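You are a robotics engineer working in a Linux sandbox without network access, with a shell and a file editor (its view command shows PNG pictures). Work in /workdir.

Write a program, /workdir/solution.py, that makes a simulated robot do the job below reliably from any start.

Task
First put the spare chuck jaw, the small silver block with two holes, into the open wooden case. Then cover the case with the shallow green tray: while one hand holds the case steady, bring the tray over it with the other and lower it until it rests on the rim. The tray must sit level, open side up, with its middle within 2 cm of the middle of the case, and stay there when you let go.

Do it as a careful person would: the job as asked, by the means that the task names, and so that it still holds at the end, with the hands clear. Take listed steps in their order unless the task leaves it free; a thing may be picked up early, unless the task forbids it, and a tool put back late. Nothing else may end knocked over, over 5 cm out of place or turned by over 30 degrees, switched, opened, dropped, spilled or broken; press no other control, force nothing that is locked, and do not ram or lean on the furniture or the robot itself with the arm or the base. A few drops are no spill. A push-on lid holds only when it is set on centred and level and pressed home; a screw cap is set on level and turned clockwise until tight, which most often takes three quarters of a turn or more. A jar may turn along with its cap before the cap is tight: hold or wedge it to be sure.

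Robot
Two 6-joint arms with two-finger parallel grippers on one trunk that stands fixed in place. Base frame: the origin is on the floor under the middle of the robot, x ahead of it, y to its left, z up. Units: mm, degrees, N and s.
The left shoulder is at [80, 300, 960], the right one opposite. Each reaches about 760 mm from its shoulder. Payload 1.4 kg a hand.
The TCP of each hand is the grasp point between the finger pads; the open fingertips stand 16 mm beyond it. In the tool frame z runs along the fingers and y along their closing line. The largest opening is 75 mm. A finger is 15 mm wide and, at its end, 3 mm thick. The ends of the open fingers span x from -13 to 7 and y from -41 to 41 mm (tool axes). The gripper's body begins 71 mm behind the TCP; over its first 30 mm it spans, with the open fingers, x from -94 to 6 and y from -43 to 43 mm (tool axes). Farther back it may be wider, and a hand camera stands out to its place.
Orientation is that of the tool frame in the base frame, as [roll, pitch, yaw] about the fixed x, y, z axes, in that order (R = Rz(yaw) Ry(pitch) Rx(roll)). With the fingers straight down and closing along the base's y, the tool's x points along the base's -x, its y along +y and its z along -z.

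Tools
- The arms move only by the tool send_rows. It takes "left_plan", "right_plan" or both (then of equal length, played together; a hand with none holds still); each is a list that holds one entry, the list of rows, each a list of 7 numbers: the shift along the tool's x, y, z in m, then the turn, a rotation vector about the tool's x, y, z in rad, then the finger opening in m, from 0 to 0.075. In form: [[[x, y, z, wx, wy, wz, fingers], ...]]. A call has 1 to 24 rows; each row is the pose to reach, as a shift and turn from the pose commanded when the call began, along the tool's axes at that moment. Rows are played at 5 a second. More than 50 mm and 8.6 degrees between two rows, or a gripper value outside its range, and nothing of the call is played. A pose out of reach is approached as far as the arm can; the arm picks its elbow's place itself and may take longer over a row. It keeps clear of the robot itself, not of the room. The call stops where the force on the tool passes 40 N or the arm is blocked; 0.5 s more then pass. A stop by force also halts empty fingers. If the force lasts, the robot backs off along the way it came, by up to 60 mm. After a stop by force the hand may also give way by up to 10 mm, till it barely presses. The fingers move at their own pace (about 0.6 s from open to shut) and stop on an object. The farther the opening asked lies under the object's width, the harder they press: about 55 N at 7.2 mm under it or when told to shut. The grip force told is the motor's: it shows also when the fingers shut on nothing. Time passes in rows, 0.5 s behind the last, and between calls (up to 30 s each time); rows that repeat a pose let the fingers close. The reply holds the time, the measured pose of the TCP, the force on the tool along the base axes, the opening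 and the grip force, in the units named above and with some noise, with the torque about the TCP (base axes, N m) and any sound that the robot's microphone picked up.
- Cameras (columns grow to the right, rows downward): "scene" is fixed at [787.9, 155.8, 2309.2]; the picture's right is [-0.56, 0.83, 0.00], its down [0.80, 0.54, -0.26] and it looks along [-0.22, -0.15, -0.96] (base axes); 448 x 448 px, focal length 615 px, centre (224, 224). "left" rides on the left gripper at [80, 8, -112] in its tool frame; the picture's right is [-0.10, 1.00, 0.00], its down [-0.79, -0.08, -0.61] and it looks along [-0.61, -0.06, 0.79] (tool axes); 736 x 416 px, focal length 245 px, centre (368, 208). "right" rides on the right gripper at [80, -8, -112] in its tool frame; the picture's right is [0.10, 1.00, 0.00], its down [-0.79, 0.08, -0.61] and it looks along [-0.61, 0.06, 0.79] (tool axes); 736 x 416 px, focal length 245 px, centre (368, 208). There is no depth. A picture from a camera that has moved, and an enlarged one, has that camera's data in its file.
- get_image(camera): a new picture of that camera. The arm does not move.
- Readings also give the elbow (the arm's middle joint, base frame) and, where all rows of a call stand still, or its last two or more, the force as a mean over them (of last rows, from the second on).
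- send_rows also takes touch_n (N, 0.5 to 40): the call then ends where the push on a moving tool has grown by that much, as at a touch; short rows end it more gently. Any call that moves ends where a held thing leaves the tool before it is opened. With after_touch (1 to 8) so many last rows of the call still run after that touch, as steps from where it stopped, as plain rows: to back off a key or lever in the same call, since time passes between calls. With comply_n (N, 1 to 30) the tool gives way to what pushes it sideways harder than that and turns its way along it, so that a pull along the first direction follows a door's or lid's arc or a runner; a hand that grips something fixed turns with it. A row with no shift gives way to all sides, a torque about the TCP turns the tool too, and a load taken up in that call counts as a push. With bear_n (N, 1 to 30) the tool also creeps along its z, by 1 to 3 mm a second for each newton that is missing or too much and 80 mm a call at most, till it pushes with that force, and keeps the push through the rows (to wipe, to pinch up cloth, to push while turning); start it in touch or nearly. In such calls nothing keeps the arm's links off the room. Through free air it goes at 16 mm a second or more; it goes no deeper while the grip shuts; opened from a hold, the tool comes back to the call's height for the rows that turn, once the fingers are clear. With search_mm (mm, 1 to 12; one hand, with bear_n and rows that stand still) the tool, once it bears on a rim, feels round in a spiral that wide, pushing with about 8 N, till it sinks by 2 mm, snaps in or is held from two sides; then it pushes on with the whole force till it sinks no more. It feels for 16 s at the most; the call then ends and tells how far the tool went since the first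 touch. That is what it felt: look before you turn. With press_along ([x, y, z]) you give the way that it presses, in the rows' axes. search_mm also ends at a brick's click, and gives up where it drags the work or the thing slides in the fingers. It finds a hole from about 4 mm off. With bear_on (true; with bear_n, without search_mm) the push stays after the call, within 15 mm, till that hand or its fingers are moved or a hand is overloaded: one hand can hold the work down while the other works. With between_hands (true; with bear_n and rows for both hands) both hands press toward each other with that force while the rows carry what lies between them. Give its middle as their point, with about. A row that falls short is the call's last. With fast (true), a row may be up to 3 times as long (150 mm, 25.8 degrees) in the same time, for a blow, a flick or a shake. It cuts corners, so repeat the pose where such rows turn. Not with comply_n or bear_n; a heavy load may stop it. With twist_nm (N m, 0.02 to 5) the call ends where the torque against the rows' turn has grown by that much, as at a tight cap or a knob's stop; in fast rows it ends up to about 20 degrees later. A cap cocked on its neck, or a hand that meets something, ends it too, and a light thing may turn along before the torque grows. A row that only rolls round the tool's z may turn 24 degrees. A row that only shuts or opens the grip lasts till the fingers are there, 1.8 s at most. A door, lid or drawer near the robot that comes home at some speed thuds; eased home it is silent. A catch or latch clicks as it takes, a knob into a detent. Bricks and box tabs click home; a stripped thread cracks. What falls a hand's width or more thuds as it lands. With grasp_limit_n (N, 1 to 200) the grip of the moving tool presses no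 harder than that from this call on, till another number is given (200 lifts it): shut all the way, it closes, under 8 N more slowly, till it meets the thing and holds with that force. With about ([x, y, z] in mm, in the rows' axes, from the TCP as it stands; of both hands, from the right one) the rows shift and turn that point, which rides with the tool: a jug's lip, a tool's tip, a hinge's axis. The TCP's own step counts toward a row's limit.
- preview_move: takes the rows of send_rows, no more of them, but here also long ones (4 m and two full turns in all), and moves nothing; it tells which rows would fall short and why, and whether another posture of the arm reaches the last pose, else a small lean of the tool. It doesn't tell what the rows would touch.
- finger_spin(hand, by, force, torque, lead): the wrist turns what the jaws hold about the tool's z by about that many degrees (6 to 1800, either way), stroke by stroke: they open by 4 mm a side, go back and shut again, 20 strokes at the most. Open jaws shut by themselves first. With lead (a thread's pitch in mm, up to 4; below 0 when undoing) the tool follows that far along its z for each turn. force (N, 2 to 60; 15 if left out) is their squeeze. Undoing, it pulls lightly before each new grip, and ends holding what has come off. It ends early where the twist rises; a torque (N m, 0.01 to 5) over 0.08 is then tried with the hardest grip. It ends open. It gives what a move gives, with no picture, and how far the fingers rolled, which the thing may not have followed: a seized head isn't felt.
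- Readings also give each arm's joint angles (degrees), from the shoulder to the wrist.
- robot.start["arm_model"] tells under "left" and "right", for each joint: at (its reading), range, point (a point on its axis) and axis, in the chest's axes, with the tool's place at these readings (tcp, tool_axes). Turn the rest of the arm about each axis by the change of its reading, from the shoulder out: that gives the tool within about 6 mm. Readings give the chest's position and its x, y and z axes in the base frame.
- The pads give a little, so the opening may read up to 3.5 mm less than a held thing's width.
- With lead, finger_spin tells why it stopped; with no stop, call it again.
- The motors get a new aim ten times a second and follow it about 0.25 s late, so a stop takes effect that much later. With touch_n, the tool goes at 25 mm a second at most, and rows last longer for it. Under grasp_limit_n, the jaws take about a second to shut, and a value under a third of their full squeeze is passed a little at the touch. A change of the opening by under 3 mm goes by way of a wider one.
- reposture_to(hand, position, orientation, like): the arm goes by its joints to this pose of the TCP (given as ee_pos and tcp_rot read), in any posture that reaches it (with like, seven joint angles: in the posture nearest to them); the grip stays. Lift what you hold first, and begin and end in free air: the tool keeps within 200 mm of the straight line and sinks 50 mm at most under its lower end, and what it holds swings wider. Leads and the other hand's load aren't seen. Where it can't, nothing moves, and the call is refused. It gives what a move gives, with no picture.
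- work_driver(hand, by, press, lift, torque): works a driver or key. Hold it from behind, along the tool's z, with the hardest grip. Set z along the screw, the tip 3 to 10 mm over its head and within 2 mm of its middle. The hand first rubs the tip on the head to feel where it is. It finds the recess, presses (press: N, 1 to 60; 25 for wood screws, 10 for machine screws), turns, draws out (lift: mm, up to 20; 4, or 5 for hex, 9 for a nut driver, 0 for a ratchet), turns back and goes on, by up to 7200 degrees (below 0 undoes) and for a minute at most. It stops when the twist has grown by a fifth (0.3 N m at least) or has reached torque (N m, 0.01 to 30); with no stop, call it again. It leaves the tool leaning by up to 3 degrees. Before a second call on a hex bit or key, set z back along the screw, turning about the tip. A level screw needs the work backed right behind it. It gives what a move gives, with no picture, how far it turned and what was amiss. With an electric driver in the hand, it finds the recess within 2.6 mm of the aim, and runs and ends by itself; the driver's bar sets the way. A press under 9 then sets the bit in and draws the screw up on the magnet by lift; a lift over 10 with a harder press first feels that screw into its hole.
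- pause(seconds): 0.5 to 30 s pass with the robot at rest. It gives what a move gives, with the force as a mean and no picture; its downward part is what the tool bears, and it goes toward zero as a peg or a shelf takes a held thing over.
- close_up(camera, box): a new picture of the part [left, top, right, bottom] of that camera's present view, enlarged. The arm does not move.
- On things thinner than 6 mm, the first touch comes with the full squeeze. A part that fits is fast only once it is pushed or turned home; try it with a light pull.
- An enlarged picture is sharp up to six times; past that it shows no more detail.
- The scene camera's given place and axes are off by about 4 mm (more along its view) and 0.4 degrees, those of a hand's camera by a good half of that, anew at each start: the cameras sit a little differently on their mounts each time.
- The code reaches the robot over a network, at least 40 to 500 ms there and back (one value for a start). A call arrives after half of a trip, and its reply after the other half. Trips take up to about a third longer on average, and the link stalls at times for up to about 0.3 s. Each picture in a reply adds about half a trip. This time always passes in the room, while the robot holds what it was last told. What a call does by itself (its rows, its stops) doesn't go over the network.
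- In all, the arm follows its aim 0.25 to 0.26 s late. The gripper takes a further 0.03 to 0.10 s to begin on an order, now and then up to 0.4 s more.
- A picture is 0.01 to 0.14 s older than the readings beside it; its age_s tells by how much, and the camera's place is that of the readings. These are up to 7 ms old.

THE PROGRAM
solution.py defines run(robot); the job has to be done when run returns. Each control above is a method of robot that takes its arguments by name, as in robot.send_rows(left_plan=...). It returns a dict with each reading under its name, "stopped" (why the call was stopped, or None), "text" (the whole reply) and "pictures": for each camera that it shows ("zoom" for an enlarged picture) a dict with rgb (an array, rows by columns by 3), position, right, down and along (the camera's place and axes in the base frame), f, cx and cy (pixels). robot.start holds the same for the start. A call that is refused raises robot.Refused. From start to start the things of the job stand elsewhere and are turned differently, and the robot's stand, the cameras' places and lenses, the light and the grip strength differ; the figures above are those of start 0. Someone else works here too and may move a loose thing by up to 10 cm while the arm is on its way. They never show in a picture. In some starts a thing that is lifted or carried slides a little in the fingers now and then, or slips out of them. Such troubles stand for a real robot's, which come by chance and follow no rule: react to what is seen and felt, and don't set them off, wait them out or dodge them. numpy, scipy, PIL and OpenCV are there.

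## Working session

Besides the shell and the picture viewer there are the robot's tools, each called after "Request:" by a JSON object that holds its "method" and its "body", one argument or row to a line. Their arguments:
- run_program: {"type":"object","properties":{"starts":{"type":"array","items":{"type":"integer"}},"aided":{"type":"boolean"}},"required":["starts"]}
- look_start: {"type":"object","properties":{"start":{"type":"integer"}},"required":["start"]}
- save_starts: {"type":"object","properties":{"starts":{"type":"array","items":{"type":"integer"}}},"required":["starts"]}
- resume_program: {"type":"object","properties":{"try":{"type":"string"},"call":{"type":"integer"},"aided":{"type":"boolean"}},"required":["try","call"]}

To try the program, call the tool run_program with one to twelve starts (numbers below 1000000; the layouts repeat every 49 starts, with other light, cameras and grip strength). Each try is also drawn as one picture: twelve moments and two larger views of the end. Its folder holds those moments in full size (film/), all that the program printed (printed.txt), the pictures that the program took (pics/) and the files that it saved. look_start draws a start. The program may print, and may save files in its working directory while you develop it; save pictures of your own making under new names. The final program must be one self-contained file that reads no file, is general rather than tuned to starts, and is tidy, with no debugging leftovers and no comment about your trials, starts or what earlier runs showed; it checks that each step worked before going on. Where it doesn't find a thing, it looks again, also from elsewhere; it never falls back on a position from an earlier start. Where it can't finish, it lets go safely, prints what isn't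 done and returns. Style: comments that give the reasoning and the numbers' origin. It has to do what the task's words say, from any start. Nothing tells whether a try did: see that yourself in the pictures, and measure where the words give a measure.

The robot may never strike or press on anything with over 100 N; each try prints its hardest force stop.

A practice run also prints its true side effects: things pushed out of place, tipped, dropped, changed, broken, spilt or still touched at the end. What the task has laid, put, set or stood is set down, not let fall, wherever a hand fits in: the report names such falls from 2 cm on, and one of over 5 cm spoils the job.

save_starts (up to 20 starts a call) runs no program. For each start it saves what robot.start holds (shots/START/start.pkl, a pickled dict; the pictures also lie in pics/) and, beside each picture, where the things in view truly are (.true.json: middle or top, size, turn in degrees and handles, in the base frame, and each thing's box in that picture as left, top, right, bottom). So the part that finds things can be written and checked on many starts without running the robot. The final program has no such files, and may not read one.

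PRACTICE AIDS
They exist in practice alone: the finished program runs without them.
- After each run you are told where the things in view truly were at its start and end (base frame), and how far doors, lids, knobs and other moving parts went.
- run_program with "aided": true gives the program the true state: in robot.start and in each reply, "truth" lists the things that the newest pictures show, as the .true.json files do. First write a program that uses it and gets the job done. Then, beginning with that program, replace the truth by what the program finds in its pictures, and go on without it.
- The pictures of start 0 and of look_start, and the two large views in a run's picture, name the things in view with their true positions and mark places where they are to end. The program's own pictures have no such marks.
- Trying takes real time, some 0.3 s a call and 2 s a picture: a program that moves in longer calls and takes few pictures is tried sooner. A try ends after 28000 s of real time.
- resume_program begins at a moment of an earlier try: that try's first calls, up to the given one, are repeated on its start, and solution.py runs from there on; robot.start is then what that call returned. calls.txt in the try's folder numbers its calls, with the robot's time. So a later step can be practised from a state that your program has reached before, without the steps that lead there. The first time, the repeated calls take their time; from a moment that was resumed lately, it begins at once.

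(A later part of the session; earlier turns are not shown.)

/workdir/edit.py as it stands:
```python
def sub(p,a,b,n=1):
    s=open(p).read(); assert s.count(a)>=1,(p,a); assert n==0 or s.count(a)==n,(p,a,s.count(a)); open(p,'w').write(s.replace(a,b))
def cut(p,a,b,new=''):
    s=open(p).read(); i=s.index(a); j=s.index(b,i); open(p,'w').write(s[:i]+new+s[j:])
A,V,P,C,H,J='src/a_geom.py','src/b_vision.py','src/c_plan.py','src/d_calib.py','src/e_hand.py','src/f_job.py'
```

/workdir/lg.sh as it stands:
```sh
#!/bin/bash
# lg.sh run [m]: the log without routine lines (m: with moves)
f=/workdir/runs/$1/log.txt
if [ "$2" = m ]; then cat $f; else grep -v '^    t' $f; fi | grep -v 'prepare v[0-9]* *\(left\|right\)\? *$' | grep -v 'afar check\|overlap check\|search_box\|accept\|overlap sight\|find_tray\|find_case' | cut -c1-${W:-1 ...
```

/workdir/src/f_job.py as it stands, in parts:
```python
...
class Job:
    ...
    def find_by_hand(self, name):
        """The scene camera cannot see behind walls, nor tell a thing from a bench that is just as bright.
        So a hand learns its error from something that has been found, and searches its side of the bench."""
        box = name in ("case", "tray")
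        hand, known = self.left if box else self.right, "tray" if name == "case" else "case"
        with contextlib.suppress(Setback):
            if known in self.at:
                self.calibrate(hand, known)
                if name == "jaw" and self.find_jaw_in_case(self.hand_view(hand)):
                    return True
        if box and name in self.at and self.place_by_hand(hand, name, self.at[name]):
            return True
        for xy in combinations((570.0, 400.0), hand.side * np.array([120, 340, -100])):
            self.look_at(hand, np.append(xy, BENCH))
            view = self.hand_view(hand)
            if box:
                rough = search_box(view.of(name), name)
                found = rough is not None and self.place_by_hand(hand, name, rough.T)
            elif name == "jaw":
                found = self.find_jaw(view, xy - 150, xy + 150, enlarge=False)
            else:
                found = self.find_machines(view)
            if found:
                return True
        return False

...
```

```bash
cd /workdir; W=190 ./lg.sh 036_start1067 m | tail -22; tail -12 runs/036_start1067/calls.txt; cat src/c_plan.py
```

```text
    t854.6 r n18  at [ 462. -106.  946.] err [ 3.  1. -1.  0.  0.  0.] F [6. 1. 2.] w 58.1  
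  cross right slack 22
    t856.9 r n5  at [ 466. -104.  876.] err [-1. -1. -4. -0.  0. -0.] F [0. 0. 2.] w 58.1  
  fit_jaw 0.79 diff [-5.1  0.2  0.5  0. ]
  learn right [ 6.2 -0.1 -3.1 -0.7 -1.4  2.1]
    t859.5 r n2  at [ 462. -105.  867.] err [ 2. -0.  5. -0. -0. -0.] F [5. 2. 0.] w 58.1  
    t861.1 r n4 T at [464. -99. 860.] err [-2.  0. -4. -0.  0. -0.] F [ 2. -0.  2.] w 58.1  
    t862.6 r n4 T at [462. -93. 850.] err [ 0. -2. -1. -0.  0.  0.] F [ 0. -1.  2.] w 58.1  
    t864.2 r n4 T at [461. -91. 835.] err [ 2.  2.  3.  0. -1. -0.] F [-3. -2.  0.] w 58.1  
    t865.8 r n4 T at [465. -81. 828.] err [-1. -1. -1.  0.  0.  0.] F [4. 1. 1.] w 58.1  
    t867.5 r n1  at [465. -80. 827.] err [-0. -1.  1. -0.  0. -0.] F [ 1. -0.  1.] w 31.7  
    t869.1 r n4  at [457. -85. 852.] err [ 8.  4. 21.  1. -3.  0.] F [ 4.  1. -5.] w 31.7  
  prepare v171 right truth [453.0, -88.0, 843.0] yaw 89.0 tilt 3 | est [456. -85. 844.] yaw 90 tilt 2.8
  fit_held_jaw 0.75 slide 3.3
    t872.7 r n7  at [468. -80. 968.] err [-3. -0. -7. -0.  1.  0.] F [-0. -0. -0.] w 0.0 (right hand): the held thing left the tool; the commanded pose is now the 
Setback: the jaw has slipped out of the right hand.
    t873.9 r n1  at [468. -80. 968.] err [ 0. -0.  0. -0.  0.  0.] F [0. 0. 0.] w 14.1  
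    t875.5 r n4 T at [467. -80. 980.] err [ 1.  1. -0. -0.  0.  0.] F [-6. -3. -4.] w 14.1  
    t877.0 r n4 T at [468. -79. 994.] err [-0. -0. -2. -0.  0.  0.] F [-6. -2. -2.] w 14.1  
    t878.2 r n2 T at [469. -80. 998.] err [-0. -0. -0. -0. -0. -0.] F [-6. -3. -3.] w 14.1  
    t879.6 r n3  at [ 468.  -80. 1020.] err [ 1.  0. -0. -0. -0. -0.] F [-6. -2. -4.] w 14.1  
Not done: the jaw is not in the case, and the case is not covered.
408 862.6 s send_rows
409 864.2 s send_rows
410 865.8 s send_rows
411 867.5 s send_rows
412 869.1 s send_rows
413 869.4 s get_image
414 872.7 s send_rows
415 873.9 s send_rows
416 875.5 s send_rows
417 877.0 s send_rows
418 878.2 s send_rows
419 879.6 s send_rows


# ---------------------------------------------------------------- what is in the way

class Block:
    """An upright prism with a rounded rectangle for its foot, solid or just a wall round that foot."""

    def __init__(self, T, size, top, wall=0.0, rounding=0.0):
        self.T = standing(T[:2, 3], heading(T), 0.0)
        self.half, self.top, self.wall, self.rounding = np.array(size[:2]) / 2, top, wall, rounding

    def distance(self, balls):
        local = apply(inv(self.T), balls[..., :3])
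        over = abs(local[..., :2]) - self.half + self.rounding
        x, y = over[..., 0], over[..., 1]
        flat = np.hypot(np.maximum(x, 0), np.maximum(y, 0)) + np.minimum(np.maximum(x, y), 0) - self.rounding
        if self.wall:
            flat = abs(flat + self.wall / 2) - self.wall / 2
        above = local[..., 2] - self.top
        inside = np.minimum(np.maximum(flat, above), 0)
        return np.hypot(np.maximum(flat, 0), np.maximum(above, 0)) + inside - balls[..., 3]


def clearance(balls, blocks):
    return np.min([block.distance(balls).min(-1) for block in blocks], 0)


def solid(T, size, more=0.0):
    top = apply(T, corners(size))[:, 2].max() + more
    return Block(T, size, top, rounding=9.0 if size is TRAY else 0.0)


def walls_of(case):
    return Block(case, CASE, RIM, CASE_WALL)


# The machines are bolted down, so they keep their places relative to the deburrer's axis.
# Each is x, y, length in x, length in y, top, rounding, as measured in pictures.
MACHINES = ((0, 0, 104, 104, 942, 52),         # deburrer
            (0, 0, 130, 130, 814, 0),          # its foot
            (-58, 0, 50, 64, 876, 0),          # its switch box
            (-94, 0, 28, 36, 860, 0),          # its switch
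            (-75, 295, 20, 20, 893, 10),       # the length gauge's knob
            (-50, 295, 84, 32, 862, 0),        # its slide
            (-48, 455, 106, 410, 816, 0),      # its plate
            (-78, 590, 46, 110, 848, 0),       # its display
            (10, 800, 174, 224, 822, 0),       # parts scale
            (330, 300, 420, 1500, 1300, 0),    # tube rack, press and all else at the back
            (-300, -680, 1200, 400, 1500, 0))  # the lathe's control panel to the right
ROBOT_BEAM = Block(np.eye(4), (220, 770), 925)
RIM_LEVEL = Block(np.eye(4), (5000, 5000), RIM)


def machine_blocks(axis):
    return [Block(standing(axis + (x, y), 0), (dx, dy), top, rounding=r)
            for x, y, dx, dy, top, r in MACHINES] + [ROBOT_BEAM]


def bench_edge(blocks):
    """The x of the bench's near edge: 380 mm in front of the deburrer, which is the first of the blocks."""
    return blocks[0].T[0, 3] - 380


INBOARD = 100.0        # distance wanted between a load and that edge: what falls may tumble half as far


def inboard(T, blocks):
    """How far a load at T is from the bench's edge, as a share of what is wanted."""
    return (T[..., 0, 3] - bench_edge(blocks)) / INBOARD


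# ---------------------------------------------------------------- choosing grasps

# A calibrated hand arrives within about 5 mm; each open finger is given twice that and a little more.
JAW_PLAY, CASE_OPEN, TRAY_OPEN = 12.0, 34.0, 38.0
JAW_LOOSE = 9.0        # play of each finger on letting go inside the case
CASE_LOOSE = 24.0      # opening to let go of the case: the inner finger moves towards the tray
OVER_RIM = 30.0        # height at which hands and loads pass over the case's rim
STAND_OFF = 52.0       # a hand stops and looks this far before a grasp, its fingertips still above the thing
LIFT = 45.0            # a load goes straight up first; the soft arm takes some 25 mm of that to get it off the bench
ASIDE = 20.0           # the holding hand overhangs the tray's place, so the tray comes down from this far to the side
DROOP = 3.0            # degrees by which the tray's far side hangs down from a pinch on its wall
GOOD_SLACK = 12.0      # the motors' readings are off by up to 5 degrees, so this much is wanted from a joint's end
REGRASP = 0.7          # what is left of a plan's merit if it needs a second grasp
TWISTS, ROLLS = (0, -12, 12, -24, 24, -36, 36), (0, -9, 9, -18, 18, -27, 27)      # of a hand on the jaw


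def grade(*shares):
    """Merit of a choice from its margins, each as a share of the wanted one. The worst counts most.
    It is 1.1 at best, and a choice with none above 0 cannot be carried out."""
    shares = np.clip(np.broadcast_arrays(*shares), -5.0, 1.0)
    return shares.min(0) * (1 + 0.1 * shares.mean(0))


def reach(arm, *poses):
    """The least margin of the joints at these poses, as a share of the wanted one."""
    return np.min([arm.slack(T) for T in poses], 0) / GOOD_SLACK


def reach_in(arm, T):
    """That margin on the way in to a grasp and up from it."""
    return reach(arm, backed(T, STAND_OFF), T, raised(T, LIFT))


def pick_merit(arm, T, opening, blocks):
    """Merit of hand poses for taking a thing off the bench or standing it there."""
    back = backed(T, STAND_OFF)
    free = np.minimum(clearance(arm.body(T, opening), blocks), clearance(arm.body(back, opening), blocks))
    return grade(reach_in(arm, T), free / 16) * arm.trust(back)


def loose_opening(size):
    return TRAY_OPEN if size is TRAY else size[1] + 2 * JAW_PLAY


def plan_spot(arm, held, size, near, blocks, suits=lambda spots: 1.1):
    """Where to stand a load on the bench, given the hand's pose in its frame: merit and the load's pose.
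    Spots close to the pose `near` are preferred, and `suits` may grade them for what is to follow."""
    choices = combinations(range(-200, 201, 40), range(-200, 201, 40), range(-180, 180, 30))
    spots = np.array([standing(near[:2, 3] + (x, y), heading(near) + yaw) for x, y, yaw in choices])
    usable = (inboard(spots, blocks) > 0.6) & (reach_in(arm, spots @ held) > 0)
    if not usable.any():
        return 0.0, None
    spots, (x, y, yaw) = spots[usable], choices[usable].T
    merit = np.minimum(pick_merit(arm, spots @ held, loose_opening(size), blocks), suits(spots))
    merit = np.minimum(merit, grade(clearance(placed(spots, box_balls(size)), blocks) / 25, inboard(spots, blocks)))
    merit *= np.exp(-np.hypot(x, y) / 1500 - abs(yaw) / 1500)
    return merit.max(), spots[merit.argmax()]


def squared(G):
    """A grasp in the jaw's frame once the fingers have shut, which turns and shifts the jaw square between them."""
    return pose(G[:3, 3] * [1, 0, 1], turn_between(G[:3, 1], [0, np.sign(G[1, 1]), 0]) @ G[:3, :3])


def jaw_grasps(size):
    """Grasps across the jaw's width, in its frame, with the width that the fingers have to clear and a factor
    on their merit. In a tight spot or at the end of its reach a hand may come twisted or rolled, and towards one
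    end. The grasps that differ only in twist and roll follow each other, the square one first."""
    places = (0, -12, 12, -22, 22) if size[0] > 60 else (0,)
    choices = combinations((0, 180), (-15, 0, 10, 20, 28, 35, 42, 48), places, TWISTS, ROLLS)
    grasps = np.array([pose([x, 0, size[2] - 14], tool(yaw + twist, lean, roll)) for yaw, lean, x, twist, roll in choices])
    # The part of the jaw's two sides that lies between the fingers, give or take 3 mm, is centred between them.
    sides = combinations(np.linspace(-.5, .5, 21), (-.5, .5), np.linspace(0, 1, 11)) * size
    x, y, z = np.moveaxis((sides - grasps[:, None, :3, 3]) @ grasps[:, :3, :3], -1, 0)
    least, most = (np.interp(-z, -FINGER[:, 0], FINGER[:, k]) for k in (1, 2))
    y = np.ma.masked_where((z > FINGER[0, 0] + 3) | (x < least - 3) | (x > most + 3), y)
    low, high = y.min(1).data, y.max(1).data
    grasps[:, :3, 3] += grasps[:, :3, 1] * (low + high)[:, None] / 2
    # The lower fingertip stays 7 mm over the bench.
    tips = placed(grasps, as_balls(combinations(FINGER[0, 1:3], (-35, 35), FINGER[0, :1])))
    grasps[:, 2, 3] += np.maximum(7 - tips[..., 2].min(1), 0)
    _, lean, x, twist, roll = abs(choices.T)
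    return grasps, high - low, np.exp(-lean / 500 - x / 150 - twist / 100 - roll / 70)


def over_rim(T):
    """Where a hand is before it lowers the jaw to the case's floor, with the hand then at T."""
    return raised(T, CASE[2] - CASE_FLOOR + OVER_RIM)


def plan_jaw_place(arm, held, size, case, blocks):
    """Where in the case to stand the jaw, given the hand's pose in the jaw's frame: merit and the jaw's pose."""
    choices = combinations((0, -16, 16, -32, 32), (0, -16, 16, -32, 32), range(0, 360, 15))
    places = case @ np.array([standing((x, y), yaw, CASE_FLOOR) for x, y, yaw in choices])
    margin = reach(arm, places @ held, over_rim(places @ held))
    usable = margin > 0.3 * np.clip(margin.max(), 0, 1)
    if not usable.any():
        return 0.0, None
    places, (x, y, _) = places[usable], choices[usable].T
    walls = walls_of(case)
    free = np.minimum(clearance(arm.body(places @ held, size[1] + 2 * JAW_LOOSE), [walls] + blocks),
                      clearance(placed(places, box_balls(size, 80.0)), [walls]))
    merit = grade(margin[usable], free / 22) * np.exp(-np.hypot(x, y) / 2000) * arm.trust(over_rim(places @ held))
    return merit.max(), places[merit.argmax()]


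def rank_picks(arms, poses, spans, ease, blocks):
    """The better ways to take the jaw up with a hand at one of these poses, best first: merit, arm, number, opening."""
    picks, best = [], 0.0
    for opening, arm in itertools.product((58.0, 66.0, 75.0, 52.0, 46.0), arms):
        play = (opening - spans) / 2 / JAW_PLAY
        hope = grade(play, reach_in(arm, poses)) * ease
        worth = np.flatnonzero((play < 1.5) & (hope > 0.6 * best))
        if len(worth):
            merit = np.minimum(hope[worth], pick_merit(arm, poses[worth], opening, blocks) * ease[worth])
            picks += [(m, arm, k, opening) for m, k in zip(merit, worth) if m > 0]
            best = max(best, merit.max())
    return sorted(picks, key=lambda pick: -pick[0])


JawPlan = collections.namedtuple("JawPlan", "merit hand grasp opening spot", defaults=(0.0,) + (None,) * 4)


def plan_jaw(arms, jaw, size, case, blocks):
    """How to get the jaw into the case. If no one grasp suits both its place and the case,
    the plan has a spot on the bench at which to stand it for a second grasp."""
    grasps, spans, ease = jaw_grasps(size)
    around = blocks + [solid(case, CASE)]
    picks = rank_picks(arms, jaw @ grasps, spans, ease, around)

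    @functools.lru_cache(None)
    def place_merit(arm, k):
        return plan_jaw_place(arm, grasps[k], size, case, blocks)[0]

    best = JawPlan()
    for merit, arm, k, opening in picks:
        if merit <= best.merit:
            break
        merit = min(merit, place_merit(arm, k - k % (len(TWISTS) * len(ROLLS))) * ease[k])
        if merit > best.merit:
            best = JawPlan(merit, arm, grasps[k], opening)
    if picks and picks[0][0] * REGRASP > best.merit:
        merit, arm, k, opening = picks[0]
        seconds = [(other, pose((size[2] - 14) * UP, tool(0, lean))) for other in arms for lean in (10, 28)]
        merits = [plan_jaw_place(other, second, size, case, blocks)[0] for other, second in seconds]
        other, second = seconds[np.argmax(merits)]
        between_grasps, spot = plan_spot(arm, squared(grasps[k]), size, jaw, around,
                                         lambda spots: pick_merit(other, spots @ second, loose_opening(size), around))
        merit = min(merit, max(merits), between_grasps) * REGRASP
        if merit > best.merit:
            best = JawPlan(merit, arm, grasps[k], opening, spot)
    return best


def tray_grasps(arm):
    """Pinches on a long wall of the tray, in its frame, and a factor on their merit. The middle is best, as the
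    tray's weight cannot swing it between the pads there. For reach the hand leans along the wall, and takes hold
    nearer its own end; that brings its camera down, which has to stay off the tray."""
    choices = combinations((-1, 1), (0, 180), (-10, 0, 10, 20, 28, 35, 42, 50), (0, 25, 50, 75, 100))
    grasps = np.array([pose([back if yaw else -back, side * (TRAY[1] / 2 - 2.5), 27.0], tool(yaw, lean))
                       for side, yaw, lean, back in choices])
    usable = clearance(placed(grasps, as_balls(*arm.camera_parts[0])), [solid(np.eye(4), TRAY)]) > 8
    return grasps[usable], np.exp(-choices[usable, 3] / 150 - abs(choices[usable, 2]) / 700)


def case_holds():
    """Pinches on a wall of the case next to a corner: a tray laid askew leaves that corner free.
    The hand leans out over the corner, so that the fingers' thick parts stay away from the tray.
    The fingertips reach 17 mm under the rim, and the fingers clear the next wall's rim by 6 mm."""
    holds = []
    for wall, end, lean in itertools.product((0, 90, 180, 270), (-1, 1), (36, 44, 52)):
        cos, tan = np.cos(np.radians(lean)), np.tan(np.radians(lean))
        tip = [end * (CASE[0] / 2 - CASE_WALL - 17 * tan - 6 / cos), (CASE[1] - CASE_WALL) / 2, CASE[2] - 17]
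        holds.append(standing((0, 0), wall, 0) @ pose(tip, tool(90 + 90 * end, lean)) @ pose([-6, 0, -16]))
    return np.array(holds)


# The grasp is in the tray's frame, the hold in the case's. A plan with no hold has its goal on the bench.
TrayPlan = collections.namedtuple("TrayPlan", "merit grasp goal hold", defaults=(0.0,) + (None,) * 3)


def plan_tray_move(arm, tray, near, blocks, next_grasp=None):
    """How to stand the tray on the bench near a pose, and so that it suits the next grasp if one is given."""
    def suits(spots):
        return 1.1 if next_grasp is None else pick_merit(arm, spots @ next_grasp, TRAY_OPEN, blocks)

    grasps, ease = tray_grasps(arm)
    pick = pick_merit(arm, tray @ grasps, TRAY_OPEN, blocks) * ease
    best = TrayPlan()
    for k in np.argsort(-pick)[:8]:
        if 0.8 * pick[k] > best.merit:
            merit, spot = plan_spot(arm, grasps[k], TRAY, near, blocks, suits)
            best = max(best, TrayPlan(min(merit, pick[k]), grasps[k], spot), key=lambda plan: plan.merit)
    return best


def plan_cover(left, right, tray, case, blocks):
    """Choose together the left hand's grasp on the tray, the tray's heading on the rim and the right hand's hold.
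    If the grasp that reaches the case cannot be had where the tray stands, the plan is to turn the tray first."""
    around = blocks + [solid(case, CASE)]
    grasps, ease = tray_grasps(left)
    goals = np.array([standing(case[:2, 3], yaw, RIM) for yaw in range(0, 360, 5)])
    # To lay the drooping tray level, the hand has to lean outwards from its wall.
    T = goals[:, None] @ np.array([moved(G, [0, 0, 0, -DROOP * np.sign(G[1, 3]), 0, 0], G[:3, 3]) for G in grasps])
    above = [shifted(T, OVER_RIM * UP + side * ASIDE * goals[:, None, :3, 1]) for side in (-1, 1)]
    # The gauge's knob ends just under the rim; the tray may pass over it, but rather not.
    under = clearance(placed(goals, box_balls(TRAY)), blocks)[:, None]
    lay = grade(reach(left, T, backed(T, STAND_OFF), *above), 0.55 + under / 40, under / 4)
    lay *= left.trust(raised(T, OVER_RIM)) * np.exp(-np.array([[gap(tray, goal)[1]] for goal in goals]) / 3000)

    holds = case_holds()
    holding = right.body(case @ holds, CASE_WALL)
    hold = pick_merit(right, case @ holds, CASE_OPEN, blocks + [solid(tray, TRAY, CASE[2] + OVER_RIM)])
    beside = np.array([clearance(holding, [solid(goal, TRAY, 8)]) for goal in goals])
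    steady = np.maximum(np.minimum(grade(beside / 14), hold), 0)[:, None, :]

    def best_with(pick):
        carry = np.maximum(np.minimum(lay, pick) * ease, 0)[:, :, None]
        hope = np.minimum(carry, steady) * (1 + 0.1 * (carry + steady))
        best = TrayPlan()
        for t, g, h in zip(*np.unravel_index(np.argsort(-hope, axis=None)[:2000], hope.shape)):
            if hope[t, g, h] <= best.merit:
                break
            carrying = left.body(T[t, g], TRAY_OPEN)
            merit = hope[t, g, h] * min(1.0, between(carrying, holding[h]) / 70, clearance(carrying, blocks) / 14)
            if merit > best.merit:
                best = TrayPlan(merit, grasps[g], goals[t], holds[h])
        return best

    direct, ideal = best_with(pick_merit(left, tray @ grasps, TRAY_OPEN, around)), best_with(1.1)
    if ideal.merit * REGRASP > direct.merit:
        move = plan_tray_move(left, tray, tray, around, ideal.grasp)
        if move.merit * REGRASP > direct.merit:
            return move
    return direct
```

```bash
cd /workdir; python3 - <<'E'
from edit import *
sub(J, "hand.side * np.array([120, 340, -100])):", "hand.side * np.array([120, 340, -100, 540])):", 1)
E
cat src/a_geom.py
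```

```text
"""Put the spare chuck jaw into the wooden case, then cover the case with the green tray.

The scene camera places the things. The motors' readings are off by up to 25 mm and 7 degrees, so each hand
learns its own error from what its camera sees of those things. Grasps and ways are chosen for reach and
clearance. Every step begins with a look at how things stand, so that a slip, a thing that has been moved or
a failed grasp only leads to another try.

Units are mm, degrees and newtons. Poses are 4 x 4 matrices in the base frame.
"""
import collections
import contextlib
import copy
import functools
import itertools

import cv2
import numpy as np
from scipy.spatial.transform import Rotation

UP = np.array([0.0, 0.0, 1.0])
BENCH = 800.0                              # height of the bench top
JAW = np.array([78.0, 32.0, 40.0])         # length, width, height of the three things
CASE = np.array([200.0, 200.0, 98.0])
TRAY = np.array([330.0, 170.0, 45.0])
CASE_WALL, CASE_FLOOR, TRAY_WALL = 10.0, 10.0, 3.0     # thicknesses
RIM = BENCH + CASE[2]


def unit(v):
    return v / np.maximum(np.linalg.norm(v, axis=-1, keepdims=True), 1e-9)


def turn(axis, degrees):
    return Rotation.from_rotvec(np.radians(degrees) * np.asarray(axis, float)).as_matrix()


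def turn_between(a, b):
    """The least turn that takes direction a to direction b."""
    axis = np.cross(a, b)
    return turn(unit(axis), np.degrees(np.arctan2(np.linalg.norm(axis), np.dot(a, b))))


def pose(position, rotation=np.eye(3)):
    T = np.eye(4)
    T[:3, :3], T[:3, 3] = rotation, position
    return T


def inv(T):
    return pose(-T[:3, :3].T @ T[:3, 3], T[:3, :3].T)


def apply(T, points):
    return np.asarray(points) @ T[:3, :3].T + T[:3, 3]


def shifted(T, shift):
    T = np.array(T)
    T[..., :3, 3] += shift
    return T


def raised(T, by):
    return shifted(T, by * UP)


def backed(T, by):
    """A hand's pose drawn back along its fingers."""
    return T @ pose([0, 0, -by])


def rotvec(R):
    return Rotation.from_matrix(R).as_rotvec(degrees=True)


def gap(A, B):
    """Distance and angle between two poses."""
    return (np.linalg.norm(A[:3, 3] - B[:3, 3]), np.linalg.norm(rotvec(A[:3, :3].T @ B[:3, :3])))


def difference(A, B):
    """The shift and the turn, in base axes, that take pose A to pose B."""
    return np.concatenate([B[:3, 3] - A[:3, 3], rotvec(B[:3, :3] @ A[:3, :3].T)])


def moved(T, step, pivot):
    """A pose after such a shift and turn, the turn being about a pivot."""
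    R = Rotation.from_rotvec(step[3:], degrees=True).as_matrix()
    return pose(pivot + step[:3] + R @ (T[:3, 3] - pivot), R @ T[:3, :3])


def blend(A, B, t):
    R = A[:3, :3] @ Rotation.from_rotvec(t * rotvec(A[:3, :3].T @ B[:3, :3]), degrees=True).as_matrix()
    return pose(A[:3, 3] + t * (B[:3, 3] - A[:3, 3]), R)


def heading(T):
    return np.degrees(np.arctan2(T[1, 0], T[0, 0]))


def tilt(T):
    return np.degrees(np.arccos(np.clip(T[2, 2], -1, 1)))


def standing(xy, yaw, z=BENCH):
    """Pose of an upright thing. A thing's origin is the middle of its underside."""
    return pose([xy[0], xy[1], z], turn(UP, yaw))


def corners(size):
    return np.array([[x, y, z] for x in (-.5, .5) for y in (-.5, .5) for z in (0, 1)]) * size


# Corners are ordered like the bits of their index, so the two ends of an edge differ in one bit.
EDGES = [[i, i | bit] for i in range(8) for bit in (1, 2, 4) if not i & bit]


def combinations(*values):
    return np.array(list(itertools.product(*values)))


def tool(yaw, lean=0.0, roll=0.0):
    """Fingers down, camera behind, then leaning towards the heading `yaw` and rolled about it."""
    return turn(UP, yaw) @ turn([1, 0, 0], roll) @ turn([0, 1, 0], -lean) @ np.diag([-1.0, 1.0, -1.0])


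# ---------------------------------------------------------------- shapes as balls (x, y, z, radius)

def spread_along(ends, spacing):
    return np.linspace(ends[0], ends[-1], 2 + int(np.linalg.norm(ends[-1] - ends[0]) / spacing))


def as_balls(points, radius=0.0):
    return np.concatenate([points, np.full(np.shape(points)[:-1] + (1,), radius)], -1)


def box_balls(size, spacing=20.0):
    """Points on the edges and the underside of a thing."""
    edges = [spread_along(corners(size)[edge], spacing) for edge in EDGES]
    under = combinations(*(np.arange(spacing - half, half, spacing) for half in size[:2] / 2), [0])
    return as_balls(np.vstack(edges + [under.reshape(-1, 3)]))


def placed(T, balls):
    """Balls carried by one pose or a stack of poses."""
    centres = balls[:, :3] @ np.swapaxes(T[..., :3, :3], -1, -2) + T[..., None, :3, 3]
    return np.concatenate([centres, np.broadcast_to(balls[:, 3:], centres.shape[:-1] + (1,))], -1)


def between(a, b):
    """Least distance between a set of balls, or a stack of such sets, and one other set. Every third ball will do."""
    a, b = a[..., ::3, :], b[::3]
    squares = (a[..., None, :3] ** 2).sum(-1) + (b[:, :3] ** 2).sum(-1) - 2 * a[..., :3] @ b[:, :3].T
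    return (np.sqrt(np.maximum(squares, 0)) - a[..., 3:] - b[:, 3]).min((-1, -2))


def box_distance(poses, size, balls):
    """Least distance between a set of balls and a thing at each of a stack of poses."""
    local = (balls[:, :3] - poses[:, None, :3, 3]) @ poses[:, :3, :3] - size[2] / 2 * UP
    over = abs(local) - size / 2
    return (np.linalg.norm(np.maximum(over, 0), axis=-1) + np.minimum(over.max(-1), 0) - balls[:, 3]).min(-1)


# ---------------------------------------------------------------- the arms

# Link lengths from robot.start["arm_model"]. The wrist's last two axes meet in a point
# that lies in the arm's upright plane, so the joints follow from a pose in closed form.
UPPER, FORE, FORE_RISE, WRIST = 264.0, 245.0, 60.0, 74.0
WRIST_CENTRE = np.array([-44.0, 0.0, -166.3])      # in the tool frame
LOWER = np.hypot(FORE, FORE_RISE)
STRAIGHT = np.degrees(np.arctan2(FORE_RISE, FORE))
# Ranges of swing, shoulder, elbow, wrist pitch, wrist yaw and roll.
LOW = np.array([-140.0, -88.0, STRAIGHT, -88.0, -88.0, -118.0])
HIGH = np.array([140.0, 118.0, 175.0, 88.0, 88.0, 118.0])
LINK_RADII = (45.0, 50.0, 45.0, 40.0, 36.0)        # upper arm, elbow, forearm, wrist, wrist motor

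# A finger's cross-sections, measured in pictures of the hand: z, least x, greatest x, thickness.
FINGER = np.array([[16, -12, 6, 3], [0, -21, 7, 7], [-20, -34, 8, 12], [-40, -49, 9, 18],
                   [-55, -68, 10, 22], [-69, -95, 11, 25]], float)


def hand_parts(opening):
    """The hand as convex parts in the tool frame, each a set of points and a radius round them."""
    parts = []
    for side in (-1, 1):
        rings = [[[x, side * (opening / 2 + y), z] for x in (x0, x1) for y in (0, t)] for z, x0, x1, t in FINGER]
        parts += [(np.array(a + b), 0.0) for a, b in zip(rings, rings[1:])]
    wide = max(46.0, opening / 2 + 25)
    parts.append((combinations((-95, 10), (-wide, wide), (-69, -80)), 0.0))
    parts.append((combinations((-95, 8), (-46, 46), (-80, -101)), 0.0))
    parts.append((np.array([[-44.0, 0, -110], [-44, 0, -180]]), 31.0))
    return parts


class Arm:
    """The geometry of one arm. Most methods take one pose or a stack of poses."""

    def __init__(self, name):
        self.name, self.side = name, 1.0 if name == "left" else -1.0
        self.base = np.array([60.0, 300.0 * self.side, 960.0])
        camera = np.array([[87.0, 8 * self.side, -120]])
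        self.camera_parts = [(camera, 17.0), (np.vstack([camera, [-20, 0, -120]]), 5.0)]    # with its stalk
        self.offsets, self.shift = np.zeros(6), np.zeros(3)    # errors of its joints and of the scene camera
        self.doubts = []                                       # poses from which a step has failed

    def joints(self, T):
        """Joint angles. Where the arm is too short, the elbow is a degree past straight for each mm lacking."""
        x, z = T[..., :3, 0], T[..., :3, 2]
        d = T[..., :3, 3] + T[..., :3, :3] @ WRIST_CENTRE - self.base
        swing = np.arctan2(d[..., 1], d[..., 0])
        out = np.stack([np.cos(swing), np.sin(swing), 0 * swing], -1)
        pitch = np.arctan2(-z[..., 2], (z * out).sum(-1))
        yaw = np.arcsin(np.clip((z * np.cross(UP, out)).sum(-1), -1, 1))
        x0 = -np.sin(pitch)[..., None] * out - np.cos(pitch)[..., None] * UP
        roll = np.arctan2((np.cross(x0, x) * z).sum(-1), (x0 * x).sum(-1))
        r = (d * out).sum(-1) - 20.0 - WRIST * np.cos(pitch)
        h = d[..., 2] + WRIST * np.sin(pitch)
        span = np.hypot(r, h)
        bend = np.arccos(np.clip((span ** 2 - UPPER ** 2 - LOWER ** 2) / (2 * UPPER * LOWER), -1, 1))
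        bend = bend - np.radians(np.clip(span - UPPER - LOWER, 0, 30))
        shoulder = np.arctan2(r, h) - np.arctan2(LOWER * np.sin(bend), UPPER + LOWER * np.cos(bend))
        elbow = bend + np.radians(STRAIGHT)
        return np.degrees(np.stack([swing, shoulder, elbow, pitch - shoulder - elbow + np.pi / 2, yaw, roll], -1))

    def slack(self, T):
        """Degrees left to the nearest end of a joint. Near straight the elbow yields little reach and the force
        reading runs wild, so there it is the reach left that counts, 20 mm like 12 degrees."""
        q = self.joints(shifted(T, -self.shift)) - self.offsets
        bend = q[..., 2] - STRAIGHT
        left = np.where(bend > 0, (UPPER + LOWER) * (1 - np.cos(np.radians(bend) / 2)), bend)
        return np.minimum(np.minimum(q - LOW, HIGH - q).min(-1), 0.6 * left)

    def points(self, q):
        """Shoulder, elbow, forearm's bend, wrist pitch joint, wrist centre and outer motor, for joint angles."""
        swing, shoulder, elbow, wrist = np.moveaxis(np.radians(q[..., :4, None]), -2, 0)
        out = np.cos(swing) * [1, 0, 0] + np.sin(swing) * [0, 1, 0]
        points = [self.base + 20.0 * out]
        fore = shoulder + elbow - np.pi / 2
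        for angle, ahead, above in ((shoulder, 0, UPPER), (fore, 0, FORE_RISE), (fore, FORE, 0),
                                    (fore + wrist, WRIST, 0), (fore + wrist, 0, 65.0)):
            cos, sin = np.cos(angle), np.sin(angle)
            points.append(points[-1] + (ahead * cos + above * sin) * out + (above * cos - ahead * sin) * UP)
        return np.stack(points, -2)

    def tool_pose(self, q):
        R = Rotation.from_euler("ZYZ", [q[0], q[1] + q[2] + q[3] - 90, q[4]], degrees=True).as_matrix()
        R = R @ turn([1, 0, 0], q[5]) @ turn([0, 1, 0], 90)
        return pose(self.points(q)[4] - R @ WRIST_CENTRE, R)

    def inward(self, T):
        """The level direction in which the arm draws in without a turn of its swing or its roll."""
        return unit((self.base - apply(T, WRIST_CENTRE)) * [1, 1, 0])

    @functools.lru_cache(None)
    def hand_balls(self, opening):
        """The hand in the tool frame; parts without a radius are given by points on their edges."""
        balls = []
        for points, radius in hand_parts(opening) + self.camera_parts:
            if radius:
                dots = spread_along(points, 15.0)
            elif np.ptp(points[:, 1]) < 40:      # a finger is thin, so the edges across it are left out
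                dots = np.vstack([spread_along(points[[i, j]], 11.0) for i, j in EDGES if j - i > 1])
            else:
                dots = np.vstack([spread_along(points[edge], 24.0) for edge in EDGES])
            balls.append(as_balls(dots, radius))
        return np.unique(np.vstack(balls).round(1), axis=0)

    def body(self, T, opening):
        """The hand and the arm from the elbow on, as balls in the base frame."""
        points = self.points(self.joints(T))
        links = [as_balls(np.linspace(points[..., k, :], points[..., k + 1, :], count, axis=-2), LINK_RADII[k])
                 for k, count in ((1, 3), (2, 9), (3, 3), (4, 3))]
        return np.concatenate([placed(T, self.hand_balls(round(opening)))] + links, -2)

    def trust(self, T):
        """A factor on the merit of poses: a half for each failure within about 25 mm and 15 degrees."""
        scale = np.array([1 / 0.37] * 3 + [1 / 25])
        return np.prod([1 - 0.5 * np.exp(-(((T - D) * scale) ** 2).sum((-1, -2))) for D in self.doubts], 0)
```

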